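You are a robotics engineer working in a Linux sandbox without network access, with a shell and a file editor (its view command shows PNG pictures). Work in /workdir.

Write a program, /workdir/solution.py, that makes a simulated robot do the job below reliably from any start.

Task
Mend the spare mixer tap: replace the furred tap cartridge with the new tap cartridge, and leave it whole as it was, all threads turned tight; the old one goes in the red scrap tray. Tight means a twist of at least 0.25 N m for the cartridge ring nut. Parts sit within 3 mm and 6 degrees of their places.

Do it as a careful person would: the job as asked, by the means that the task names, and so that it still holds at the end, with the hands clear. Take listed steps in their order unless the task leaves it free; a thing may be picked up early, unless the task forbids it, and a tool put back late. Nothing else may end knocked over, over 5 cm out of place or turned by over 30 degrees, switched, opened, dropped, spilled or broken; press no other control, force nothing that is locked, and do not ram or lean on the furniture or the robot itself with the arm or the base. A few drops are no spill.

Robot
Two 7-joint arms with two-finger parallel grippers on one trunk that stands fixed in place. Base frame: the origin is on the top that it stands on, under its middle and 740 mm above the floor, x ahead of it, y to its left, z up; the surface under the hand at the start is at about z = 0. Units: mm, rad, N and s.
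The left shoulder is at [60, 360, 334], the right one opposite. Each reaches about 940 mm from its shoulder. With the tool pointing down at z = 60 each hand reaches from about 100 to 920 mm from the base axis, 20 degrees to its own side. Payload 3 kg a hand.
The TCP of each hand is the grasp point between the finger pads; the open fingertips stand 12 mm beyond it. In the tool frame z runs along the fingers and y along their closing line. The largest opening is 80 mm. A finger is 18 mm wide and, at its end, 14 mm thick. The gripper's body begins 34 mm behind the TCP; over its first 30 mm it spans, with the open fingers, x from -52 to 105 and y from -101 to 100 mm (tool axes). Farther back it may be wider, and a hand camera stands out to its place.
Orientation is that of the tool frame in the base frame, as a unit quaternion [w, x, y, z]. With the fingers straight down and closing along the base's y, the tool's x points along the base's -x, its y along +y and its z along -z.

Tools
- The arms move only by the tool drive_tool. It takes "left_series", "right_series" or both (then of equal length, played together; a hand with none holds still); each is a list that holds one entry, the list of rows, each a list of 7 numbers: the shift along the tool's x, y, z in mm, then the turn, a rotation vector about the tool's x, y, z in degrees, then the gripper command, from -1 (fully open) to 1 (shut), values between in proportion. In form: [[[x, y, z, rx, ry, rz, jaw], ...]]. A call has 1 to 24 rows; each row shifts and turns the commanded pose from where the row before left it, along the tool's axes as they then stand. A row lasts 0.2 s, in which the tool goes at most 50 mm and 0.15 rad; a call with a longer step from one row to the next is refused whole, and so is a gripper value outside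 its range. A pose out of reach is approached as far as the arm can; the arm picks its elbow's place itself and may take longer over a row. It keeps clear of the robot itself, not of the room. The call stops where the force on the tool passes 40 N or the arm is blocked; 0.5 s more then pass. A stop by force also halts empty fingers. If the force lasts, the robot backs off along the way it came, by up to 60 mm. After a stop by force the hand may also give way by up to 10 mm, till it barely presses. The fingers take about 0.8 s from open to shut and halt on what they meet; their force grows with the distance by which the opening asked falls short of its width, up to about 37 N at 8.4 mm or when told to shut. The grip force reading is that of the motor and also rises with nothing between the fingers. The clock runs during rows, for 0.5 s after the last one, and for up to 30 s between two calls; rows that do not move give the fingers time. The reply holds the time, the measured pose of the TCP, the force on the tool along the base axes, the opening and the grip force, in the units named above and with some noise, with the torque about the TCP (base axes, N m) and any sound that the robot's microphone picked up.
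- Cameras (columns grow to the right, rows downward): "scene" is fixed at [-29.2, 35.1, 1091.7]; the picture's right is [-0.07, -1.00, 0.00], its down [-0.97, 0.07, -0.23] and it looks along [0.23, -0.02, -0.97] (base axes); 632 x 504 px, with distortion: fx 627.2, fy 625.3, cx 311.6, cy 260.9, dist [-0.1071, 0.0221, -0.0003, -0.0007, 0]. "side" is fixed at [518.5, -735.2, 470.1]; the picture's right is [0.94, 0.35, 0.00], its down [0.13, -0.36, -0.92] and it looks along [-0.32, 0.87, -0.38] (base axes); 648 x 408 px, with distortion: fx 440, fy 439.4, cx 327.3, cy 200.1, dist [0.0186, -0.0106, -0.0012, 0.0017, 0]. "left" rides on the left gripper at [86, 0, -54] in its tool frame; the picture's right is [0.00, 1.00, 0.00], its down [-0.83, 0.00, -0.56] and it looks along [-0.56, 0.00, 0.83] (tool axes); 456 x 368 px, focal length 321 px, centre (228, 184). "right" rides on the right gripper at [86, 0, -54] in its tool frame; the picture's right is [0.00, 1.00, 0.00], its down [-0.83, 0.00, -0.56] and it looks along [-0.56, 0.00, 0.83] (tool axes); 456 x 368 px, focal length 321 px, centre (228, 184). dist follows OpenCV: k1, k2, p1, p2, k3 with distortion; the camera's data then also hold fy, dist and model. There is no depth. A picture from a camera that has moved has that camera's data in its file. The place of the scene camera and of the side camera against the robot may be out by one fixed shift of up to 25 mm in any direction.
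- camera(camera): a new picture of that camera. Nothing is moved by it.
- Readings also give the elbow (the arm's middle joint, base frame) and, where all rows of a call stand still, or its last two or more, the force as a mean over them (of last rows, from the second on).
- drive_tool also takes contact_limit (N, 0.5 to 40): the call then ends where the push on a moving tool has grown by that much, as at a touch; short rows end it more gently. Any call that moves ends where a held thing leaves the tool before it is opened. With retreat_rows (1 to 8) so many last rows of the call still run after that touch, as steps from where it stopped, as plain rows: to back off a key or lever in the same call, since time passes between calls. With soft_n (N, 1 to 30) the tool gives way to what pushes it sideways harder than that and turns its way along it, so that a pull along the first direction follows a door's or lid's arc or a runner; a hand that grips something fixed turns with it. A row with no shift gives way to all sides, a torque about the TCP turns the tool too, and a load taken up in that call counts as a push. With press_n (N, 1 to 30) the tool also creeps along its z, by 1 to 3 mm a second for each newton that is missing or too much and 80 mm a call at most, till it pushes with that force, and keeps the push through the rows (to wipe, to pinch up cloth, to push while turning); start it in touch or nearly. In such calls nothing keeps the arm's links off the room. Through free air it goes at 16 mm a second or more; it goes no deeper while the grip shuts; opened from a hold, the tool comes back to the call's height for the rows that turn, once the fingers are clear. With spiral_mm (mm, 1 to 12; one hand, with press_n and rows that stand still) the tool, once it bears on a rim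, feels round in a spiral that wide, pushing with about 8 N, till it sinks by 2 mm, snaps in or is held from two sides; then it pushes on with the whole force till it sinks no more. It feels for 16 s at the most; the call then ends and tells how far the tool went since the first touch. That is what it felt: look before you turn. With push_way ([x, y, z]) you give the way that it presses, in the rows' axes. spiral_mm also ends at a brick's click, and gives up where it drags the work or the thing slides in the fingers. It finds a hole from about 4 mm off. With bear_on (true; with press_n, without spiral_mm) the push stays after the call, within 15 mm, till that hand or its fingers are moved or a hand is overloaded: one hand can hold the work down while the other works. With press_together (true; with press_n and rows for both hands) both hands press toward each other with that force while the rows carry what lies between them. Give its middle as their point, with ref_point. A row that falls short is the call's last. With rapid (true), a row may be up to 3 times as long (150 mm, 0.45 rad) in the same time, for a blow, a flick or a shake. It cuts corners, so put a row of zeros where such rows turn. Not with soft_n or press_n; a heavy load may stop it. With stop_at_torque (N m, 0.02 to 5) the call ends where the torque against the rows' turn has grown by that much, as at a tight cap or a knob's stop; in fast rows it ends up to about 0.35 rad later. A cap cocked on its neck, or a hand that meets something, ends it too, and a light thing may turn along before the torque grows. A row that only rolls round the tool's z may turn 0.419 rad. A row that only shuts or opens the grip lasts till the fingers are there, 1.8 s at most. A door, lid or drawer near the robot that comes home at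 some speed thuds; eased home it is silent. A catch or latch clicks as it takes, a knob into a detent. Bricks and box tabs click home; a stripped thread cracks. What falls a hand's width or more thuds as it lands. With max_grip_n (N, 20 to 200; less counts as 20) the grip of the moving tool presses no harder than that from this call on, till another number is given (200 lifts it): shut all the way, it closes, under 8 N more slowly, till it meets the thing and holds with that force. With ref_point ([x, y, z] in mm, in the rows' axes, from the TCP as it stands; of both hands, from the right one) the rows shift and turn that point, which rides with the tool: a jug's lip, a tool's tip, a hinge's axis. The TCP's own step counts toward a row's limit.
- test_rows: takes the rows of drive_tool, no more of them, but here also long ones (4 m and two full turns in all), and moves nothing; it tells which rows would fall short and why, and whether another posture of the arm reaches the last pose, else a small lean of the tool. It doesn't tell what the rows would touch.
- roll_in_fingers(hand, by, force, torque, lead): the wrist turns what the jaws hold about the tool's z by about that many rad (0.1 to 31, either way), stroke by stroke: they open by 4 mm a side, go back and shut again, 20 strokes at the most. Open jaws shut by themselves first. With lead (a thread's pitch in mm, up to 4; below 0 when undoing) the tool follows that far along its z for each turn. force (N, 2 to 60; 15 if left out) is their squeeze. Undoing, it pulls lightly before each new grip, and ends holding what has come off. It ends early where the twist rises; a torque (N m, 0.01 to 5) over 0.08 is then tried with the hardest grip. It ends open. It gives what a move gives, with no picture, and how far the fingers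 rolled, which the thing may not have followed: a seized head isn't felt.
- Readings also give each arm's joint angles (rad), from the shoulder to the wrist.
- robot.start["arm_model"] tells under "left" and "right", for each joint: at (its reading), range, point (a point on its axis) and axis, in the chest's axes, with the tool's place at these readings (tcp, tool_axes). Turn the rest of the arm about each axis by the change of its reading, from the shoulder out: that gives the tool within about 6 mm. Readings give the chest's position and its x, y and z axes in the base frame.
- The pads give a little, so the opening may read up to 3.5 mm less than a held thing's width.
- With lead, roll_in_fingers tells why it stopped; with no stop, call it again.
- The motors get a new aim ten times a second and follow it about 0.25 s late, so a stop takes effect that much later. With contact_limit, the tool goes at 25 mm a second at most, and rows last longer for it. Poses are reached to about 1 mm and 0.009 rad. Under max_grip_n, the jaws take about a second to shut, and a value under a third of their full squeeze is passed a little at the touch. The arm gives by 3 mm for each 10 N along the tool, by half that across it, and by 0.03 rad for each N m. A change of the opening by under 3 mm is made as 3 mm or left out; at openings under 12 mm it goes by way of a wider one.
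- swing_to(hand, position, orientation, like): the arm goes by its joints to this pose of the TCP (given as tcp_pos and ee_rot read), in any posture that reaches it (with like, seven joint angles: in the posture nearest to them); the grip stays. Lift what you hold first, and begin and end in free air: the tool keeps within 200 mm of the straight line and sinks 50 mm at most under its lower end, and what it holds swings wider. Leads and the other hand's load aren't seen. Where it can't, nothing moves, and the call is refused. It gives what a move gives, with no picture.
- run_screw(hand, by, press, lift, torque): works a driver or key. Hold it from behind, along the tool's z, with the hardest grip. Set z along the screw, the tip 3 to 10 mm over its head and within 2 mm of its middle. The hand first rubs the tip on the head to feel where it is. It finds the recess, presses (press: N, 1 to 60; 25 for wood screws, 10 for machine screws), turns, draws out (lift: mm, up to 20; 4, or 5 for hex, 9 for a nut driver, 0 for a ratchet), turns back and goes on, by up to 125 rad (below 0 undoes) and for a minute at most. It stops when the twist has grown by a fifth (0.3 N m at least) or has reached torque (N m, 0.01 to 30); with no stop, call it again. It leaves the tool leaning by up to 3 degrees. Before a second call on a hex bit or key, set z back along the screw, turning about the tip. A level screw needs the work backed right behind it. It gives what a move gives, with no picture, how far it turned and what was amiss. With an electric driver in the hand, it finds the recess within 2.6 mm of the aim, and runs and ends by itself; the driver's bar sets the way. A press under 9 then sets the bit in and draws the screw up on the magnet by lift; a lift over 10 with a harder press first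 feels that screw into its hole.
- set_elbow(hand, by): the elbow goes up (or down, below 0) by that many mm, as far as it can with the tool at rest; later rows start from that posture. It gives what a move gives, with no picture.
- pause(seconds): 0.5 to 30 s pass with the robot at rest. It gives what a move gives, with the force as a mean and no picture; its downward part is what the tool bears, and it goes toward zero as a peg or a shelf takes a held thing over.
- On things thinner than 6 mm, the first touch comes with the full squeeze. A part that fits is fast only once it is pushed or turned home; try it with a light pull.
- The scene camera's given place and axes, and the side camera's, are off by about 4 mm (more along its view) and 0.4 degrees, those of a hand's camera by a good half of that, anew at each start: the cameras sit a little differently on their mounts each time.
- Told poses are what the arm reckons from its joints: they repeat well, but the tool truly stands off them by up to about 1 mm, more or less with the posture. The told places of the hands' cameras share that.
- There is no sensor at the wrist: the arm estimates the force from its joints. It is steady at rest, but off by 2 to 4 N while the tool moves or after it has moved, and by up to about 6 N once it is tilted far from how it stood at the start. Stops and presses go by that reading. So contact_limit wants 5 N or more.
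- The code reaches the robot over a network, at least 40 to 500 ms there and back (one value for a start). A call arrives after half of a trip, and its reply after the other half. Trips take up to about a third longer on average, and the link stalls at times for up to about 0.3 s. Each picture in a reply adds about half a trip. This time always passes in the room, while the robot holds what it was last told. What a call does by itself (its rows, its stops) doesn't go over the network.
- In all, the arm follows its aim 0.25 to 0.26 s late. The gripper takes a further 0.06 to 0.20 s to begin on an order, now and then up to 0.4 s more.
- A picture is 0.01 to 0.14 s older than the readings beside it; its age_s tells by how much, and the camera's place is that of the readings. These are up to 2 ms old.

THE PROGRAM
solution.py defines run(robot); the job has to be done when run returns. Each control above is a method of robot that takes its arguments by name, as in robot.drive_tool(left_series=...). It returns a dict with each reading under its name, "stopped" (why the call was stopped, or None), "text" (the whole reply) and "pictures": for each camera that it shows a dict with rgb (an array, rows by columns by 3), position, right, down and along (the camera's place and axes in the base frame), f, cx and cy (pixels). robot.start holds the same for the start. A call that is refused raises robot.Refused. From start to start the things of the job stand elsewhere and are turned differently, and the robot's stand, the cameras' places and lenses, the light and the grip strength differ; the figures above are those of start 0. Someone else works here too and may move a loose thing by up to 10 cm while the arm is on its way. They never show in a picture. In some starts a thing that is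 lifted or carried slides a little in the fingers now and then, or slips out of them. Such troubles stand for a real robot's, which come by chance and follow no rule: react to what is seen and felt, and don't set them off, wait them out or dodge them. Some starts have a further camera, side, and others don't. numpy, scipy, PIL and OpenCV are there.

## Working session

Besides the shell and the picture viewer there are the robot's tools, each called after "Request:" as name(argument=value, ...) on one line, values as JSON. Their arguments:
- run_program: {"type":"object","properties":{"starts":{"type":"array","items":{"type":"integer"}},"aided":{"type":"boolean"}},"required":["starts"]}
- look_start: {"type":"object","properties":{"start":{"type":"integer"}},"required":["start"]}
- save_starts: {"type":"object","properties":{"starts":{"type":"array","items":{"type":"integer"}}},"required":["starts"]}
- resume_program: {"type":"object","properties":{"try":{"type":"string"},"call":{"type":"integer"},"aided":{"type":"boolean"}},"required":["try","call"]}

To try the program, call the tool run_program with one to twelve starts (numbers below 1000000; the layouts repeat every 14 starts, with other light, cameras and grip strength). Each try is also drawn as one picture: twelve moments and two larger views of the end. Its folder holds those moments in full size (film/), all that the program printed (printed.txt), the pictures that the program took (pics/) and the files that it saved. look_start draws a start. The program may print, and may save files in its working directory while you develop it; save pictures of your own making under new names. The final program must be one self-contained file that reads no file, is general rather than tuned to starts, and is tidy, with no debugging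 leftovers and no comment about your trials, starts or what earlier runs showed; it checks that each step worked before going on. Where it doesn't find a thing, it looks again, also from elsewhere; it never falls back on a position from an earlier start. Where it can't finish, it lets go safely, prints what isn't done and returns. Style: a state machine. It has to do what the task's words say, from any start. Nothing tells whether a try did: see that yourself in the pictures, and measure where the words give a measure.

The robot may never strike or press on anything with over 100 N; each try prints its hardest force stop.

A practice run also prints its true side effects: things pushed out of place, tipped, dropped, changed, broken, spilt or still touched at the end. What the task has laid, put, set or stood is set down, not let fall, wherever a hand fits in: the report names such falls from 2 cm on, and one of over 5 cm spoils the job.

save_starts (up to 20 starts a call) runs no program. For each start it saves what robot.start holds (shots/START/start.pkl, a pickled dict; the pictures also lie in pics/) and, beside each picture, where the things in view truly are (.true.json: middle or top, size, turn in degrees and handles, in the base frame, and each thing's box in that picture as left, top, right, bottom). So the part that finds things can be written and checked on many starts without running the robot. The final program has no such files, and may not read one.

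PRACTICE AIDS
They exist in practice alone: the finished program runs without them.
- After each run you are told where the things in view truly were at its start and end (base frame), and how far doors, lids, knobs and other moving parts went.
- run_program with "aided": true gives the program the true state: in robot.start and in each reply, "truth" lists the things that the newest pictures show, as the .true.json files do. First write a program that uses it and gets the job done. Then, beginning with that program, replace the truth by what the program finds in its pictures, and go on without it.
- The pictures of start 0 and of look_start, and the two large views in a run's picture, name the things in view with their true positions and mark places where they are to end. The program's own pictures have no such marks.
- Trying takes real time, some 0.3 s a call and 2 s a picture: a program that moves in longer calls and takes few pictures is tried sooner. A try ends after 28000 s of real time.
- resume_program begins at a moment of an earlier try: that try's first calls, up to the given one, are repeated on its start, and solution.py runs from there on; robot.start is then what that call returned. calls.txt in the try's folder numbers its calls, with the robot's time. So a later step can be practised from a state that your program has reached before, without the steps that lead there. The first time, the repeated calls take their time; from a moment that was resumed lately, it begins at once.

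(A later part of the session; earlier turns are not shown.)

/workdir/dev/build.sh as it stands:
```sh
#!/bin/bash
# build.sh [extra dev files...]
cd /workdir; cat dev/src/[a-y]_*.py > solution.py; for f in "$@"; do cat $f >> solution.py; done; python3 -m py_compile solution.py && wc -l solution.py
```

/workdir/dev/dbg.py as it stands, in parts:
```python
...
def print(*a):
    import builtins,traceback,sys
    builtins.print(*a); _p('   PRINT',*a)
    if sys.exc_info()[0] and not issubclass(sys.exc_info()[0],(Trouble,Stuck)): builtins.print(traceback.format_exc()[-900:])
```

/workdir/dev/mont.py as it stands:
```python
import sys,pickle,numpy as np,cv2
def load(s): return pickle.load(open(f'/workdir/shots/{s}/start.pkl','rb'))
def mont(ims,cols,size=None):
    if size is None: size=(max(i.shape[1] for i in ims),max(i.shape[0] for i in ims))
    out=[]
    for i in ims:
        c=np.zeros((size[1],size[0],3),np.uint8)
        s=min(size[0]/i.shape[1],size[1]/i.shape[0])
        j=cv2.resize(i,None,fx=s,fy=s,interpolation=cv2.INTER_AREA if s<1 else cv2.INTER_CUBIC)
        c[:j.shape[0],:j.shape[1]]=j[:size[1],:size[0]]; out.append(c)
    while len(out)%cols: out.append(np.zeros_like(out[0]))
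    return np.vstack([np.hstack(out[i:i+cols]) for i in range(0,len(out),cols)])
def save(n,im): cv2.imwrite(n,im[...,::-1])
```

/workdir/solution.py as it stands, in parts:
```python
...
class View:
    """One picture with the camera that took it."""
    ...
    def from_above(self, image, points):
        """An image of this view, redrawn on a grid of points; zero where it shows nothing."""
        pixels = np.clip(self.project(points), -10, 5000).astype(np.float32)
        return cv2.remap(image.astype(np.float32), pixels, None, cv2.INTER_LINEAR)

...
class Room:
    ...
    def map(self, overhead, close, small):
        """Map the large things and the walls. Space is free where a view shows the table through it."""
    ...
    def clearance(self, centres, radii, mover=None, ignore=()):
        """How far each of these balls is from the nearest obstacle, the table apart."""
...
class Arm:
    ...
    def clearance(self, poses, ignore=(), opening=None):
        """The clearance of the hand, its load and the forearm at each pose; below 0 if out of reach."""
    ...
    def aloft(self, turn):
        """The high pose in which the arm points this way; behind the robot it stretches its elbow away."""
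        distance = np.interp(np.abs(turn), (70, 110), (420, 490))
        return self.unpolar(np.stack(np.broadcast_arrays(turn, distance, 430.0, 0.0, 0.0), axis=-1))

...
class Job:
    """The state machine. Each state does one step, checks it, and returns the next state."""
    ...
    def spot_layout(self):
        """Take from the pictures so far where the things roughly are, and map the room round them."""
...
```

Request:
run_program(starts=[1,4,9,12])

```text
start 1: the program ran to its end; ended at 587 s after 379 calls; force stops 0; side effects: none; picture: runs/082_start1/film.png
truly, at the start (base frame, mm): new tap cartridge middle [250.0, 476.0, 34.0], turned -90.0 degrees; cartridge ring nut middle [354.0, 339.0, 96.0], turned 135.0 degrees; mixer lever middle [377.0, 363.0, 129.0], turned 135.0 degrees; scrap dish top [162.0, 190.0, 4.0], turned 37.0 degrees; leaflet middle [380.0, 26.0, 133.0], turned -134.0 degrees
truly, at the end (base frame, mm): new tap cartridge middle [353.0, 340.0, 95.0], turned -135.0 degrees; cartridge ring nut middle [354.0, 339.0, 96.0], turned -118.0 degrees; mixer lever middle [378.0, 364.0, 129.0], turned 134.0 degrees; furred tap cartridge middle [167.0, 212.0, 38.0], turned 80.0 degrees; scrap dish top [162.0, 190.0, 4.0], turned 37.0 degrees; third socket switch middle [356.0, -434.0, 287.0], turned to -7.0 degrees (shut -7.0, open 7.0); fourth socket switch middle [335.0, -455.0, 287.0], turned to 7.0 degrees (shut -7.0, open 7.0); leaflet middle [380.0, 26.0, 133.0], turned -134.0 degrees
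truly, parts that move: third socket switch turns from -7 (shut) to 7 (open) degrees: -7 at the start, -7 to -7 on the way, -7 at the end; fourth socket switch turns from -7 (shut) to 7 (open) degrees: 7 at the start, 7 to 7 on the way, 7 at the end; hobby tool box lid turns from 0 (shut) to 105 (open) degrees: -0 at the start, -0 to -0 on the way, -0 at the end
The tap has its new cartridge, and the old one is in the scrap tray.

start 4: the program ran to its end; ended at 745 s after 465 calls; force stops 0; side effects: none; picture: runs/082_start4/film.png
truly, at the start (base frame, mm): new tap cartridge middle [216.0, 175.0, 34.0], turned -125.0 degrees; cartridge ring nut middle [210.0, 290.0, 96.0], turned 180.0 degrees; mixer lever middle [210.0, 324.0, 129.0], turned 180.0 degrees; scrap dish top [205.0, -210.0, 4.0], turned -90.0 degrees; hobby tool box lid middle [634.0, 640.0, 167.0], turned to -0.0 degrees (shut 0.0, open 105.0); leaflet middle [576.0, 159.0, 133.0], turned -79.0 degrees; third socket switch middle [758.0, -255.0, 287.0], turned to -7.0 degrees (shut -7.0, open 7.0); hobby tool box middle [635.0, 640.0, 62.0], turned -90.0 degrees; fourth socket switch middle [758.0, -285.0, 287.0], turned to 7.0 degrees (shut -7.0, open 7.0)
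truly, at the end (base frame, mm): new tap cartridge middle [210.0, 290.0, 95.0], turned -115.0 degrees; cartridge ring nut middle [210.0, 290.0, 96.0], turned -136.0 degrees; mixer lever middle [210.0, 324.0, 129.0], turned -180.0 degrees; furred tap cartridge middle [197.0, -220.0, 38.0], turned 108.0 degrees; scrap dish top [205.0, -210.0, 4.0], turned -90.0 degrees; fourth socket switch middle [758.0, -285.0, 287.0], turned to 7.0 degrees (shut -7.0, open 7.0); third socket switch middle [758.0, -255.0, 287.0], turned to -7.0 degrees (shut -7.0, open 7.0)
truly, parts that move: hobby tool box lid turns from 0 (shut) to 105 (open) degrees: -0 at the start, -0 to -0 on the way, -0 at the end; third socket switch turns from -7 (shut) to 7 (open) degrees: -7 at the start, -7 to -7 on the way, -7 at the end; fourth socket switch turns from -7 (shut) to 7 (open) degrees: 7 at the start, 7 to 7 on the way, 7 at the end
Looking for the new cartridge.
fetch: the part has slipped
Looking for the lever.
The tap has its new cartridge, and the old one is in the scrap tray.

start 9: the program ran to its end; ended at 597 s after 340 calls; force stops 0; side effects: none; picture: runs/082_start9/film.png
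truly, at the start (base frame, mm): new tap cartridge middle [385.0, 228.0, 34.0], turned -133.0 degrees; cartridge ring nut middle [260.0, 140.0, 96.0], turned 180.0 degrees; mixer lever middle [260.0, 174.0, 129.0], turned 180.0 degrees; scrap dish top [185.0, -42.0, 4.0], turned -96.0 degrees; leaflet middle [619.0, 41.0, 133.0], turned -107.0 degrees; hobby tool box lid middle [684.0, 490.0, 167.0], turned to -0.0 degrees (shut 0.0, open 105.0); hobby tool box middle [685.0, 490.0, 62.0], turned -90.0 degrees
truly, at the end (base frame, mm): new tap cartridge middle [260.0, 140.0, 95.0], turned 119.0 degrees; cartridge ring nut middle [260.0, 140.0, 96.0], turned -60.0 degrees; mixer lever middle [260.0, 174.0, 129.0], turned 180.0 degrees; furred tap cartridge middle [189.0, -34.0, 38.0], turned -97.0 degrees; scrap dish top [185.0, -42.0, 4.0], turned -96.0 degrees; third socket switch middle [808.0, -405.0, 287.0], turned to -7.0 degrees (shut -7.0, open 7.0); fourth socket switch middle [808.0, -435.0, 287.0], turned to 7.0 degrees (shut -7.0, open 7.0)
truly, parts that move: hobby tool box lid turns from 0 (shut) to 105 (open) degrees: -0 at the start, -0 to -0 on the way, -0 at the end; third socket switch turns from -7 (shut) to 7 (open) degrees: -7 at the start, -7 to -7 on the way, -7 at the end; fourth socket switch turns from -7 (shut) to 7 (open) degrees: 7 at the start, 7 to 7 on the way, 7 at the end
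The tap has its new cartridge, and the old one is in the scrap tray.

start 12: the program ran to its end; ended at 870 s after 438 calls; force stops 0; side effects: none; picture: runs/082_start12/film.png
truly, at the start (base frame, mm): new tap cartridge middle [206.0, 60.0, 34.0], turned -70.0 degrees; cartridge ring nut middle [210.0, 290.0, 96.0], turned 180.0 degrees; mixer lever middle [210.0, 324.0, 129.0], turned 180.0 degrees; scrap dish top [205.0, -210.0, 4.0], turned -90.0 degrees; leaflet middle [552.0, 187.0, 133.0], turned -91.0 degrees; hobby tool box lid middle [634.0, 640.0, 167.0], turned to -0.0 degrees (shut 0.0, open 105.0); hobby tool box middle [635.0, 640.0, 62.0], turned -90.0 degrees
truly, at the end (base frame, mm): new tap cartridge middle [210.0, 290.0, 95.0], turned -24.0 degrees; cartridge ring nut middle [210.0, 290.0, 96.0], turned -134.0 degrees; mixer lever middle [210.0, 324.0, 129.0], turned 180.0 degrees; furred tap cartridge middle [193.0, -201.0, 38.0], turned 120.0 degrees; scrap dish top [205.0, -210.0, 4.0], turned -90.0 degrees; fourth socket switch middle [758.0, -285.0, 287.0], turned to 7.0 degrees (shut -7.0, open 7.0); third socket switch middle [758.0, -255.0, 287.0], turned to -7.0 degrees (shut -7.0, open 7.0)
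truly, parts that move: hobby tool box lid turns from 0 (shut) to 105 (open) degrees: -0 at the start, -0 to -0 on the way, -0 at the end; fourth socket switch turns from -7 (shut) to 7 (open) degrees: 7 at the start, 7 to 7 on the way, 7 at the end; third socket switch turns from -7 (shut) to 7 (open) degrees: -7 at the start, -7 to -7 on the way, -7 at the end
park: the part has slipped
Looking for the lever.
The tap has its new cartridge, and the old one is in the scrap tray.
```

```bash
cd /workdir/dev; for d in ../runs/082_start*; do echo $d; grep -n "SURVEY\|LOOK_ROUND\|MEASURE_TAP\|look_round\|PRINT" $d/dbg.txt | cut -c1-110; done; ./build.sh; cp ../solution.py final_083.py; grep -c "dev only" ../solution.py; diff final_073.py ../solution.py | grep -v '^[<>] *$' | wc -l; sed -n '/def survey/,/def decide/p' ../solution.py
```

```text
../runs/082_start1
1:0 t0 SURVEY  
11:13 t23 LOOK_ROUND  left
15:  18 pic left ['look_at', 'look_round'] 
16:18 t37 MEASURE_TAP  left
399:   PRINT The tap has its new cartridge, and the old one is in the scrap tray.
../runs/082_start12
1:0 t0 SURVEY  
11:13 t24 LOOK_ROUND  left
15:  18 pic left ['look_at', 'look_round'] 
16:18 t42 MEASURE_TAP  left
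69:   PRINT park: the part has slipped
72:   PRINT Looking for the lever.
462:   PRINT The tap has its new cartridge, and the old one is in the scrap tray.
../runs/082_start4
1:0 t0 SURVEY  
10:12 t22 LOOK_ROUND  left
14:  17 pic left ['look_at', 'look_round'] 
26:  31 pic right ['look_at', 'look_round'] 
27:31 t91 MEASURE_TAP  right
231:   PRINT Looking for the new cartridge.
429:   PRINT fetch: the part has slipped
432:   PRINT Looking for the lever.
491:   PRINT The tap has its new cartridge, and the old one is in the scrap tray.
../runs/082_start9
1:0 t0 SURVEY  
12:14 t16 LOOK_ROUND  left
16:  19 pic left ['look_at', 'look_round'] 
17:19 t28 MEASURE_TAP  left
357:   PRINT The tap has its new cartridge, and the old one is in the scrap tray.
1979 solution.py
0
259
    def survey(self):
        pictures = self.robot.start["pictures"]
        self.overheads = [View(pictures["scene"])]
        self.close_views = [View(pictures[arm.side]) for arm in self.arms]
        self.spot_layout()
        for arm in self.arms[::-1]:
            self.put_away(arm)
        self.overheads.insert(0, self.overhead())
        self.spot_layout()
        self.arm, rest = self.arms[0], self.arms[0].pose
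        for twist in (0, 1.6 * self.arm.twist_middle):
            if self.arm.travel(rest + [0, 0, 0, twist, 0]):
                self.close_views.append(self.arm.look())
        self.spot_layout()
        return State.MEASURE_TAP if self.tap and self.tray else State.LOOK_ROUND

    def look_round(self):
        for x, y in product((230, 480), (230, 0, -230)):
            self.close_views += filter(None, [self.look_at((x, y), 480)])
            self.spot_layout()
            if self.tap and self.tray:
                return State.MEASURE_TAP
        raise Stuck("the tap or the scrap tray is nowhere to be seen")

    def measure_tap(self):
        arm = self.worker = self.scrapper = self.bring_out(self.arms[0])
        rough, whole = self.tap.foot, assembly([LEVER, NUT, OLD])
        poses = np.vstack([poses_over(rough, z, np.arange(0, 360, 15.0)) for z in (235, 335)])
        while True:
            pose = arm.reach(poses, arm.cost(poses, 0) + poses[:, 2], 0)
            if pose is None:
                raise Stuck("the tap cannot be made out from close by")
            views = [arm.look()]
            found = fit(whole, search_tap(views[0], rough).lie, views, (5, 5, 3, 0, 0, 5))
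            if found.share > 0.3 and pose[2] < LAYERS[-1]:
                break
            poses = poses[(poses[:, 2] != pose[2]) | (abs(wrap(poses[:, 3] - pose[3])) > 25)]
            self.close_views += views
            self.map_room()
        self.place_tap(found.lie)
        for z, sides in ((225, (0.05, 0.9)), (175, (0.92, 0.5, 0.05))):
            low, high = self.yaw_window(z, 140, 80)
            for side in sides:
                if arm.travel(pose_at(self.tap.foot, z, low + side * (high - low))):
                    arm.raise_elbow()
                    views.append(arm.look())
        tap, arm.mount = calibrate(whole, self.tap, views)
        self.place_tap(tap)

        self.scene_shift = tap.foot - rough
        for view in self.overheads:
            view.origin = view.told_origin + self.scene_shift
        self.overheads.append(self.overhead())
        self.close_views += views
        self.measured, self.axis = True, tap.foot
        self.spot_layout()
        self.strokes = self.yaw_window(NUT.seat + NUT.grip, 120, NUT.width + 16)
        self.lever_costs = self.rate_lever_turns()
        if NEW not in self.lies:
            self.lost[NEW] = tap.foot
        return State.DECIDE

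    def decide(self):
```

Request:
run_program(starts=[300,301,302,303,304,305,306,307,308,309,310,311])

```text
start 300: the program ran to its end; ended at 553 s after 345 calls; force stops 0; side effects: none; picture: runs/083_start300/film.png
truly, at the start (base frame, mm): new tap cartridge middle [193.0, -54.0, 34.0], turned -52.0 degrees; cartridge ring nut middle [260.0, 140.0, 96.0], turned -180.0 degrees; mixer lever middle [260.0, 174.0, 129.0], turned -180.0 degrees; scrap dish top [255.0, -360.0, 4.0], turned -90.0 degrees; third socket switch middle [809.0, -405.0, 287.0], turned to -7.0 degrees (shut -7.0, open 7.0); fourth socket switch middle [809.0, -435.0, 287.0], turned to 7.0 degrees (shut -7.0, open 7.0); hobby tool box lid middle [684.0, 490.0, 167.0], turned to -0.0 degrees (shut 0.0, open 105.0); leaflet middle [564.0, 37.0, 133.0], turned -98.0 degrees; hobby tool box middle [685.0, 490.0, 62.0], turned -90.0 degrees
truly, at the end (base frame, mm): new tap cartridge middle [260.0, 140.0, 95.0], turned -6.0 degrees; cartridge ring nut middle [260.0, 140.0, 96.0], turned -61.0 degrees; mixer lever middle [260.0, 174.0, 129.0], turned 179.0 degrees; furred tap cartridge middle [249.0, -355.0, 38.0], turned 102.0 degrees; scrap dish top [255.0, -360.0, 4.0], turned -90.0 degrees; fourth socket switch middle [809.0, -435.0, 287.0], turned to 7.0 degrees (shut -7.0, open 7.0); third socket switch middle [809.0, -405.0, 287.0], turned to -7.0 degrees (shut -7.0, open 7.0)
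truly, parts that move: third socket switch turns from -7 (shut) to 7 (open) degrees: -7 at the start, -7 to -7 on the way, -7 at the end; fourth socket switch turns from -7 (shut) to 7 (open) degrees: 7 at the start, 7 to 7 on the way, 7 at the end; hobby tool box lid turns from 0 (shut) to 105 (open) degrees: -0 at the start, -0 to -0 on the way, -0 at the end
Looking for the lever.
The tap has its new cartridge, and the old one is in the scrap tray.

start 301: the program ran to its end; ended at 863 s after 597 calls; force stops 0; side effects: none; picture: runs/083_start301/film.png
truly, at the start (base frame, mm): new tap cartridge middle [103.0, 79.0, 34.0], turned 28.0 degrees; cartridge ring nut middle [260.0, 140.0, 96.0], turned -180.0 degrees; mixer lever middle [260.0, 174.0, 129.0], turned -180.0 degrees; scrap dish top [255.0, -360.0, 4.0], turned -90.0 degrees; leaflet middle [553.0, -47.0, 133.0], turned -87.0 degrees; hobby tool box lid middle [684.0, 490.0, 167.0], turned to -0.0 degrees (shut 0.0, open 105.0); third socket switch middle [809.0, -405.0, 287.0], turned to -7.0 degrees (shut -7.0, open 7.0); hobby tool box middle [685.0, 490.0, 62.0], turned -90.0 degrees
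truly, at the end (base frame, mm): new tap cartridge middle [74.0, 249.0, 17.0], turned 141.0 degrees; cartridge ring nut middle [343.0, -59.0, 13.0], turned 148.0 degrees; mixer lever middle [211.0, -21.0, 17.0], turned 67.0 degrees; furred tap cartridge middle [237.0, -360.0, 38.0], turned 106.0 degrees; scrap dish top [255.0, -360.0, 4.0], turned -90.0 degrees; fourth socket switch middle [809.0, -435.0, 287.0], turned to 7.0 degrees (shut -7.0, open 7.0); third socket switch middle [809.0, -405.0, 287.0], turned to -7.0 degrees (shut -7.0, open 7.0)
truly, parts that move: hobby tool box lid turns from 0 (shut) to 105 (open) degrees: -0 at the start, -0 to -0 on the way, -0 at the end; third socket switch turns from -7 (shut) to 7 (open) degrees: -7 at the start, -7 to -7 on the way, -7 at the end; fourth socket switch turns from -7 (shut) to 7 (open) degrees: 7 at the start, 7 to 7 on the way, 7 at the end
park: the part has slipped
Looking for the lever.
mount: the part has slipped
Looking for the new cartridge.
Neither hand can get at what looks like the new cartridge.
Looking for the new cartridge.
Neither hand can get at what looks like the new cartridge.
Looking for the new cartridge.
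Neither hand can get at what looks like the new cartridge.
Looking for the new cartridge.
Giving up: the new cartridge is nowhere to be found within reach.
Not done: the new cartridge is not fitted; the ring nut is not fitted; the lever is not fitted

start 302: the program ran to its end; ended at 604 s after 365 calls; force stops 0; side effects: none; picture: runs/083_start302/film.png
truly, at the start (base frame, mm): new tap cartridge middle [138.0, 120.0, 34.0], turned 155.0 degrees; cartridge ring nut middle [260.0, 240.0, 96.0], turned 180.0 degrees; mixer lever middle [260.0, 274.0, 129.0], turned 180.0 degrees; scrap dish top [255.0, -260.0, 4.0], turned -90.0 degrees; leaflet middle [560.0, 53.0, 133.0], turned -83.0 degrees; hobby tool box lid middle [684.0, 590.0, 167.0], turned to -0.0 degrees (shut 0.0, open 105.0)
truly, at the end (base frame, mm): new tap cartridge middle [260.0, 240.0, 95.0], turned -145.0 degrees; cartridge ring nut middle [260.0, 240.0, 96.0], turned -63.0 degrees; mixer lever middle [260.0, 274.0, 129.0], turned -179.0 degrees; furred tap cartridge middle [238.0, -261.0, 38.0], turned 58.0 degrees; scrap dish top [255.0, -260.0, 4.0], turned -90.0 degrees; fourth socket switch middle [808.0, -335.0, 287.0], turned to 7.0 degrees (shut -7.0, open 7.0); third socket switch middle [808.0, -305.0, 287.0], turned to -7.0 degrees (shut -7.0, open 7.0)
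truly, parts that move: hobby tool box lid turns from 0 (shut) to 105 (open) degrees: -0 at the start, -0 to -0 on the way, -0 at the end; fourth socket switch turns from -7 (shut) to 7 (open) degrees: 7 at the start, 7 to 7 on the way, 7 at the end; third socket switch turns from -7 (shut) to 7 (open) degrees: -7 at the start, -7 to -7 on the way, -7 at the end
Looking for the new cartridge.
The tap has its new cartridge, and the old one is in the scrap tray.

start 303: the program ran to its end; ended at 648 s after 320 calls; force stops 0; side effects: none; picture: runs/083_start303/film.png
truly, at the start (base frame, mm): new tap cartridge middle [385.0, 228.0, 34.0], turned -133.0 degrees; cartridge ring nut middle [260.0, 140.0, 96.0], turned 180.0 degrees; mixer lever middle [260.0, 174.0, 129.0], turned 180.0 degrees; scrap dish top [185.0, -42.0, 4.0], turned -96.0 degrees; hobby tool box lid middle [684.0, 490.0, 167.0], turned to -0.0 degrees (shut 0.0, open 105.0); leaflet middle [619.0, 41.0, 133.0], turned -107.0 degrees; hobby tool box middle [685.0, 490.0, 62.0], turned -90.0 degrees
truly, at the end (base frame, mm): new tap cartridge middle [260.0, 140.0, 95.0], turned 120.0 degrees; cartridge ring nut middle [260.0, 140.0, 96.0], turned -67.0 degrees; mixer lever middle [260.0, 174.0, 129.0], turned 180.0 degrees; furred tap cartridge middle [192.0, -36.0, 38.0], turned -97.0 degrees; scrap dish top [185.0, -42.0, 4.0], turned -96.0 degrees; fourth socket switch middle [808.0, -435.0, 287.0], turned to 7.0 degrees (shut -7.0, open 7.0)
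truly, parts that move: hobby tool box lid turns from 0 (shut) to 105 (open) degrees: -0 at the start, -0 to -0 on the way, -0 at the end; third socket switch turns from -7 (shut) to 7 (open) degrees: -7 at the start, -7 to -7 on the way, -7 at the end; fourth socket switch turns from -7 (shut) to 7 (open) degrees: 7 at the start, 7 to 7 on the way, 7 at the end
The tap has its new cartridge, and the old one is in the scrap tray.

start 304: the program ran to its end; ended at 537 s after 342 calls; force stops 0; side effects: none; picture: runs/083_start304/film.png
truly, at the start (base frame, mm): new tap cartridge middle [190.0, 71.0, 34.0], turned 102.0 degrees; cartridge ring nut middle [260.0, 240.0, 96.0], turned 180.0 degrees; mixer lever middle [260.0, 274.0, 129.0], turned 180.0 degrees; scrap dish top [255.0, -260.0, 4.0], turned -90.0 degrees; hobby tool box lid middle [684.0, 590.0, 167.0], turned to -0.0 degrees (shut 0.0, open 105.0); leaflet middle [551.0, 40.0, 133.0], turned -93.0 degrees; hobby tool box middle [685.0, 590.0, 62.0], turned -90.0 degrees; third socket switch middle [808.0, -305.0, 287.0], turned to -7.0 degrees (shut -7.0, open 7.0)
truly, at the end (base frame, mm): new tap cartridge middle [261.0, 240.0, 95.0], turned 105.0 degrees; cartridge ring nut middle [260.0, 240.0, 96.0], turned -70.0 degrees; mixer lever middle [260.0, 274.0, 129.0], turned -180.0 degrees; furred tap cartridge middle [247.0, -260.0, 38.0], turned 123.0 degrees; scrap dish top [255.0, -260.0, 4.0], turned -90.0 degrees; fourth socket switch middle [808.0, -335.0, 287.0], turned to 7.0 degrees (shut -7.0, open 7.0); third socket switch middle [808.0, -305.0, 287.0], turned to -7.0 degrees (shut -7.0, open 7.0)
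truly, parts that move: hobby tool box lid turns from 0 (shut) to 105 (open) degrees: -0 at the start, -0 to -0 on the way, -0 at the end; third socket switch turns from -7 (shut) to 7 (open) degrees: -7 at the start, -7 to -7 on the way, -7 at the end; fourth socket switch turns from -7 (shut) to 7 (open) degrees: 7 at the start, 7 to 7 on the way, 7 at the end
The tap has its new cartridge, and the old one is in the scrap tray.

start 305: the program ran to its end; ended at 494 s after 332 calls; force stops 0; side effects: none; picture: runs/083_start305/film.png
truly, at the start (base frame, mm): new tap cartridge middle [280.0, 215.0, 34.0], turned -126.0 degrees; cartridge ring nut middle [354.0, 339.0, 96.0], turned 135.0 degrees; mixer lever middle [377.0, 363.0, 129.0], turned 135.0 degrees; scrap dish top [158.0, 157.0, 4.0], turned -112.0 degrees; leaflet middle [417.0, 32.0, 133.0], turned -151.0 degrees; hobby tool box lid middle [901.0, 287.0, 167.0], turned to -0.0 degrees (shut 0.0, open 105.0)
truly, at the end (base frame, mm): cartridge ring nut middle [354.0, 339.0, 96.0], turned -104.0 degrees; mixer lever middle [377.0, 363.0, 129.0], turned 135.0 degrees; furred tap cartridge middle [155.0, 168.0, 38.0], turned 78.0 degrees; scrap dish top [158.0, 157.0, 4.0], turned -112.0 degrees; third socket switch middle [356.0, -434.0, 287.0], turned to -7.0 degrees (shut -7.0, open 7.0); fourth socket switch middle [335.0, -455.0, 287.0], turned to 7.0 degrees (shut -7.0, open 7.0); leaflet middle [417.0, 32.0, 133.0], turned -151.0 degrees
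truly, parts that move: hobby tool box lid turns from 0 (shut) to 105 (open) degrees: -0 at the start, -0 to -0 on the way, -0 at the end; third socket switch turns from -7 (shut) to 7 (open) degrees: -7 at the start, -7 to -7 on the way, -7 at the end; fourth socket switch turns from -7 (shut) to 7 (open) degrees: 7 at the start, 7 to 7 on the way, 7 at the end
The tap has its new cartridge, and the old one is in the scrap tray.

start 306: the program ran to its end; ended at 643 s after 414 calls; force stops 0; side effects: none; picture: runs/083_start306/film.png
truly, at the start (base frame, mm): new tap cartridge middle [206.0, 60.0, 34.0], turned -70.0 degrees; cartridge ring nut middle [210.0, 290.0, 96.0], turned 180.0 degrees; mixer lever middle [210.0, 324.0, 129.0], turned 180.0 degrees; scrap dish top [205.0, -210.0, 4.0], turned -90.0 degrees; leaflet middle [552.0, 187.0, 133.0], turned -91.0 degrees; third socket switch middle [758.0, -255.0, 287.0], turned to -7.0 degrees (shut -7.0, open 7.0); hobby tool box lid middle [634.0, 640.0, 167.0], turned to -0.0 degrees (shut 0.0, open 105.0); fourth socket switch middle [758.0, -285.0, 287.0], turned to 7.0 degrees (shut -7.0, open 7.0); hobby tool box middle [635.0, 640.0, 62.0], turned -90.0 degrees
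truly, at the end (base frame, mm): new tap cartridge middle [209.0, 290.0, 95.0], turned -23.0 degrees; cartridge ring nut middle [210.0, 290.0, 96.0], turned -136.0 degrees; mixer lever middle [210.0, 324.0, 129.0], turned -180.0 degrees; furred tap cartridge middle [203.0, -210.0, 38.0], turned 105.0 degrees; scrap dish top [205.0, -210.0, 4.0], turned -90.0 degrees; fourth socket switch middle [758.0, -285.0, 287.0], turned to 7.0 degrees (shut -7.0, open 7.0); third socket switch middle [758.0, -255.0, 287.0], turned to -7.0 degrees (shut -7.0, open 7.0)
truly, parts that move: third socket switch turns from -7 (shut) to 7 (open) degrees: -7 at the start, -7 to -7 on the way, -7 at the end; hobby tool box lid turns from 0 (shut) to 105 (open) degrees: -0 at the start, -0 to -0 on the way, -0 at the end; fourth socket switch turns from -7 (shut) to 7 (open) degrees: 7 at the start, 7 to 7 on the way, 7 at the end
The tap has its new cartridge, and the old one is in the scrap tray.

start 307: the program ran to its end; ended at 593 s after 362 calls; force stops 0; side effects: none; picture: runs/083_start307/film.png
truly, at the start (base frame, mm): new tap cartridge middle [131.0, 57.0, 34.0], turned -92.0 degrees; cartridge ring nut middle [210.0, 240.0, 96.0], turned -180.0 degrees; mixer lever middle [210.0, 274.0, 129.0], turned -180.0 degrees; scrap dish top [205.0, -260.0, 4.0], turned -90.0 degrees; hobby tool box lid middle [634.0, 590.0, 167.0], turned to -0.0 degrees (shut 0.0, open 105.0); leaflet middle [552.0, 53.0, 133.0], turned -94.0 degrees; hobby tool box middle [635.0, 590.0, 62.0], turned -90.0 degrees
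truly, at the end (base frame, mm): new tap cartridge middle [210.0, 240.0, 95.0], turned 146.0 degrees; cartridge ring nut middle [210.0, 240.0, 96.0], turned -155.0 degrees; mixer lever middle [210.0, 274.0, 129.0], turned -180.0 degrees; furred tap cartridge middle [188.0, -265.0, 38.0], turned 99.0 degrees; scrap dish top [205.0, -260.0, 4.0], turned -90.0 degrees
truly, parts that move: hobby tool box lid turns from 0 (shut) to 105 (open) degrees: -0 at the start, -0 to -0 on the way, -0 at the end; fourth socket switch turns from -7 (shut) to 7 (open) degrees: 7 at the start, 7 to 7 on the way, 7 at the end; third socket switch turns from -7 (shut) to 7 (open) degrees: -7 at the start, -7 to -7 on the way, -7 at the end
park: the part has slipped
rescue: the part has slipped
Looking for the ring nut.
The tap has its new cartridge, and the old one is in the scrap tray.

start 308: the program ran to its end; ended at 671 s after 383 calls; force stops 0; side effects: none; picture: runs/083_start308/film.png
truly, at the start (base frame, mm): new tap cartridge middle [171.0, -4.0, 34.0], turned -99.0 degrees; cartridge ring nut middle [260.0, 240.0, 96.0], turned -180.0 degrees; mixer lever middle [260.0, 274.0, 129.0], turned -180.0 degrees; scrap dish top [255.0, -260.0, 4.0], turned -90.0 degrees; leaflet middle [572.0, 45.0, 133.0], turned -94.0 degrees; hobby tool box lid middle [684.0, 590.0, 167.0], turned to -0.0 degrees (shut 0.0, open 105.0); third socket switch middle [809.0, -305.0, 287.0], turned to -7.0 degrees (shut -7.0, open 7.0); fourth socket switch middle [809.0, -335.0, 287.0], turned to 7.0 degrees (shut -7.0, open 7.0); hobby tool box middle [685.0, 590.0, 62.0], turned -90.0 degrees
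truly, at the end (base frame, mm): new tap cartridge middle [260.0, 240.0, 95.0], turned 172.0 degrees; cartridge ring nut middle [260.0, 240.0, 96.0], turned -75.0 degrees; mixer lever middle [260.0, 274.0, 129.0], turned 180.0 degrees; furred tap cartridge middle [246.0, -261.0, 38.0], turned 126.0 degrees; scrap dish top [255.0, -260.0, 4.0], turned -90.0 degrees; fourth socket switch middle [809.0, -335.0, 287.0], turned to 7.0 degrees (shut -7.0, open 7.0); third socket switch middle [809.0, -305.0, 287.0], turned to -7.0 degrees (shut -7.0, open 7.0)
truly, parts that move: hobby tool box lid turns from 0 (shut) to 105 (open) degrees: -0 at the start, -0 to -0 on the way, -0 at the end; third socket switch turns from -7 (shut) to 7 (open) degrees: -7 at the start, -7 to -7 on the way, -7 at the end; fourth socket switch turns from -7 (shut) to 7 (open) degrees: 7 at the start, 7 to 7 on the way, 7 at the end
Looking for the ring nut.
fetch: the part has slipped
Looking for the ring nut.
The tap has its new cartridge, and the old one is in the scrap tray.

start 309: the program ran to its end; ended at 4 s after 2 calls; force stops 1, the hardest at 42 N; side effects: none; picture: runs/083_start309/film.png
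truly, at the start (base frame, mm): new tap cartridge middle [250.0, 476.0, 34.0], turned -90.0 degrees; cartridge ring nut middle [354.0, 339.0, 96.0], turned 135.0 degrees; mixer lever middle [377.0, 363.0, 129.0], turned 135.0 degrees; scrap dish top [162.0, 190.0, 4.0], turned 37.0 degrees; leaflet middle [380.0, 26.0, 133.0], turned -134.0 degrees
truly, at the end (base frame, mm): new tap cartridge middle [250.0, 476.0, 34.0], turned -90.0 degrees; cartridge ring nut middle [354.0, 339.0, 96.0], turned 135.0 degrees; mixer lever middle [377.0, 363.0, 129.0], turned 135.0 degrees; scrap dish top [162.0, 190.0, 4.0], turned 37.0 degrees; third socket switch middle [356.0, -434.0, 287.0], turned to -7.0 degrees (shut -7.0, open 7.0); fourth socket switch middle [335.0, -455.0, 287.0], turned to 7.0 degrees (shut -7.0, open 7.0); leaflet middle [380.0, 26.0, 133.0], turned -134.0 degrees
truly, parts that move: third socket switch turns from -7 (shut) to 7 (open) degrees: -7 at the start, -7 to -7 on the way, -7 at the end; fourth socket switch turns from -7 (shut) to 7 (open) degrees: 7 at the start, 7 to 7 on the way, 7 at the end
survey: the right arm was stopped: stopped in row 8 (right hand): the force on the tool passed its limit at 42 N (the readings are from after the stop); the commanded pose is now the measured one
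Giving up: the tap could not be measured.
Not done: the old cartridge is not in the tray; the new cartridge is not fitted; the ring nut is not fitted; the lever is not fitted

start 310: the program ran to its end; ended at 822 s after 412 calls; force stops 0; side effects: none; picture: runs/083_start310/film.png
truly, at the start (base frame, mm): new tap cartridge middle [336.0, 303.0, 34.0], turned -82.0 degrees; cartridge ring nut middle [210.0, 290.0, 96.0], turned 180.0 degrees; mixer lever middle [210.0, 324.0, 129.0], turned 180.0 degrees; scrap dish top [205.0, -210.0, 4.0], turned -90.0 degrees; leaflet middle [547.0, 103.0, 133.0], turned -82.0 degrees; hobby tool box lid middle [634.0, 640.0, 167.0], turned to -0.0 degrees (shut 0.0, open 105.0); hobby tool box middle [635.0, 640.0, 62.0], turned -90.0 degrees; third socket switch middle [758.0, -255.0, 287.0], turned to -7.0 degrees (shut -7.0, open 7.0)
truly, at the end (base frame, mm): new tap cartridge middle [210.0, 290.0, 95.0], turned -150.0 degrees; cartridge ring nut middle [210.0, 290.0, 96.0], turned -133.0 degrees; mixer lever middle [210.0, 324.0, 129.0], turned -179.0 degrees; furred tap cartridge middle [199.0, -214.0, 38.0], turned 112.0 degrees; scrap dish top [205.0, -210.0, 4.0], turned -90.0 degrees; fourth socket switch middle [758.0, -285.0, 287.0], turned to 7.0 degrees (shut -7.0, open 7.0); third socket switch middle [758.0, -255.0, 287.0], turned to -7.0 degrees (shut -7.0, open 7.0)
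truly, parts that move: hobby tool box lid turns from 0 (shut) to 105 (open) degrees: -0 at the start, -0 to -0 on the way, -0 at the end; third socket switch turns from -7 (shut) to 7 (open) degrees: -7 at the start, -7 to -7 on the way, -7 at the end; fourth socket switch turns from -7 (shut) to 7 (open) degrees: 7 at the start, 7 to 7 on the way, 7 at the end
The tap has its new cartridge, and the old one is in the scrap tray.

start 311: the program ran to its end; ended at 655 s after 438 calls; force stops 0; side effects: none; picture: runs/083_start311/film.png
truly, at the start (base frame, mm): new tap cartridge middle [148.0, 132.0, 34.0], turned -26.0 degrees; cartridge ring nut middle [210.0, 290.0, 96.0], turned 180.0 degrees; mixer lever middle [210.0, 324.0, 129.0], turned 180.0 degrees; scrap dish top [205.0, -210.0, 4.0], turned -90.0 degrees; hobby tool box lid middle [634.0, 640.0, 167.0], turned to -0.0 degrees (shut 0.0, open 105.0); leaflet middle [515.0, 194.0, 133.0], turned -78.0 degrees; hobby tool box middle [635.0, 640.0, 62.0], turned -90.0 degrees
truly, at the end (base frame, mm): new tap cartridge middle [210.0, 290.0, 95.0], turned 30.0 degrees; cartridge ring nut middle [210.0, 290.0, 96.0], turned -142.0 degrees; mixer lever middle [210.0, 324.0, 129.0], turned -179.0 degrees; furred tap cartridge middle [203.0, -217.0, 38.0], turned 104.0 degrees; scrap dish top [205.0, -210.0, 4.0], turned -90.0 degrees; fourth socket switch middle [758.0, -285.0, 287.0], turned to 7.0 degrees (shut -7.0, open 7.0); third socket switch middle [758.0, -255.0, 287.0], turned to -7.0 degrees (shut -7.0, open 7.0)
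truly, parts that move: hobby tool box lid turns from 0 (shut) to 105 (open) degrees: -0 at the start, -0 to -0 on the way, -0 at the end; third socket switch turns from -7 (shut) to 7 (open) degrees: -7 at the start, -7 to -7 on the way, -7 at the end; fourth socket switch turns from -7 (shut) to 7 (open) degrees: 7 at the start, 7 to 7 on the way, 7 at the end
mount: the part has slipped
Looking for the new cartridge.
The tap has its new cartridge, and the old one is in the scrap tray.
```

```bash
cd /workdir; cat runs/083_start309/calls.txt; ls runs/083_start309/pics runs/083_start309/film; cat runs/083_start309/pics/000_scene.json | head -c 600; echo; cat runs/083_start309/pics/000_right.json | head -c 400; echo; cat runs/083_start309/pics/000_left.json | head -c 400
```

```text
1 1.4 s test_rows
2 3.5 s drive_tool
runs/083_start309/film:
00_0s.png
01_0s.png
02_0s.png
03_0s.png
04_0s.png
05_0s.png
06_4s.png
07_4s.png
08_4s.png
09_4s.png
10_4s.png
11_4s.png

runs/083_start309/pics:
000_left.json
000_left.png
000_right.json
000_right.png
000_scene.json
000_scene.png
000_side.json
000_side.png
{"position": [8.0, 197.3, 1022.4], "right": [0.1002, -0.995, 0.0], "down": [-0.9339, -0.0941, -0.345], "along": [0.3433, 0.0346, -0.9386], "f": 605.0, "cx": 311.6, "cy": 260.9, "fy": 603.2, "dist": [-0.1071, 0.0221, -0.0003, -0.0007, 0], "model": "radial", "age_s": 0.113}
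{"position": [396.6, 45.4, 481.3], "right": [0.0004, 1.0, 0.001], "down": [0.8267, -0.001, 0.5626], "along": [0.5626, 0.0006, -0.8267], "f": 320.9, "cx": 228.0, "cy": 184.0, "age_s": 0.112}
{"position": [336.1, 460.1, 474.6], "right": [0.0011, 1.0, 0.0003], "down": [0.8267, -0.001, 0.5627], "along": [0.5627, -0.0004, -0.8267], "f": 320.9, "cx": 228.0, "cy": 184.0, "age_s": 0.098}
```

View /workdir/runs/083_start309/film.png

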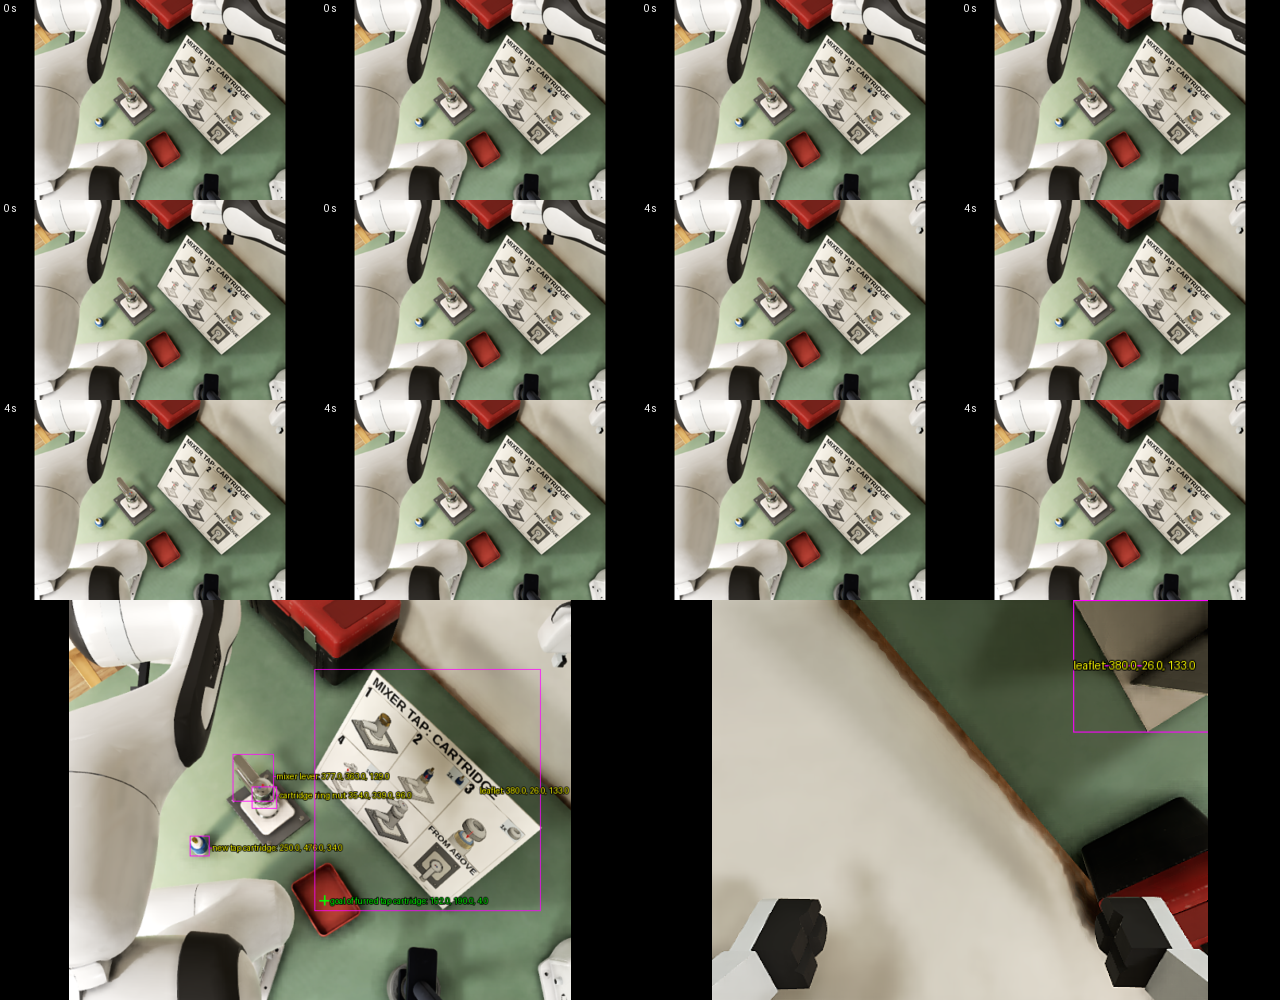

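Request:
save_starts(starts=[309,301])

```text
shots/309: start.pkl, pics/000_scene.true.json, pics/000_right.true.json, pics/000_left.true.json, pics/000_side.true.json
shots/301: start.pkl, pics/000_scene.true.json, pics/000_right.true.json, pics/000_left.true.json, pics/000_side.true.json
```

```bash
cd /workdir/dev; cat > /tmp/r4.py <<'EOF'
import sys,json,pickle,numpy as np,cv2
sys.path.insert(0,'/workdir'); sys.path.insert(0,'/workdir/dev')
import solution as S, final_073 as O
from mont import *
ims=[]
for s in map(int,sys.argv[1:]):
    class R: start=load(s)
    for M in (S,O):
        job=M.Job(R()); p=R.start['pictures']
        job.overheads=[M.View(p['scene'])]; job.close_views=[M.View(p[a.side]) for a in job.arms]; job.spot_layout()
        arm=[a for a in job.arms if a.side=='right'][0]
        print(s,M.__name__,arm.clearance(arm.aloft(-np.arange(30.,-70,-10))).round())
        r=job.room
        if M is S:
            ims+=[job.overheads[0].rgb,np.dstack([job.overheads[0].table*255]*3).astype(np.uint8),job.close_views[1].rgb]
            ims+=[np.dstack([(r.to_wall<0)*255,np.any([v.from_above(v.table,S.GRID)>.5 for v in job.close_views],0)*160,job.overheads[0].from_above(job.overheads[0].table,S.GRID)*200]).astype(np.uint8)[::-1,::-1]]
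save('/tmp/m.png',mont(ims,4,(450,340)))
EOF
python3 /tmp/r4.py 309 1
```

```text
309 solution [-76. -74. -47. -25.  50. 115. 135. 142. 142. 142.]
309 final_073 [-76. -76. -76. -74. -56. -44.  24.  97. 136. 142.]
1 solution [-76. -76. -76. -74. -64. -47.  21.  95. 137. 142.]
1 final_073 [-76. -76. -76. -74. -64. -47.  21.  95. 137. 142.]
```

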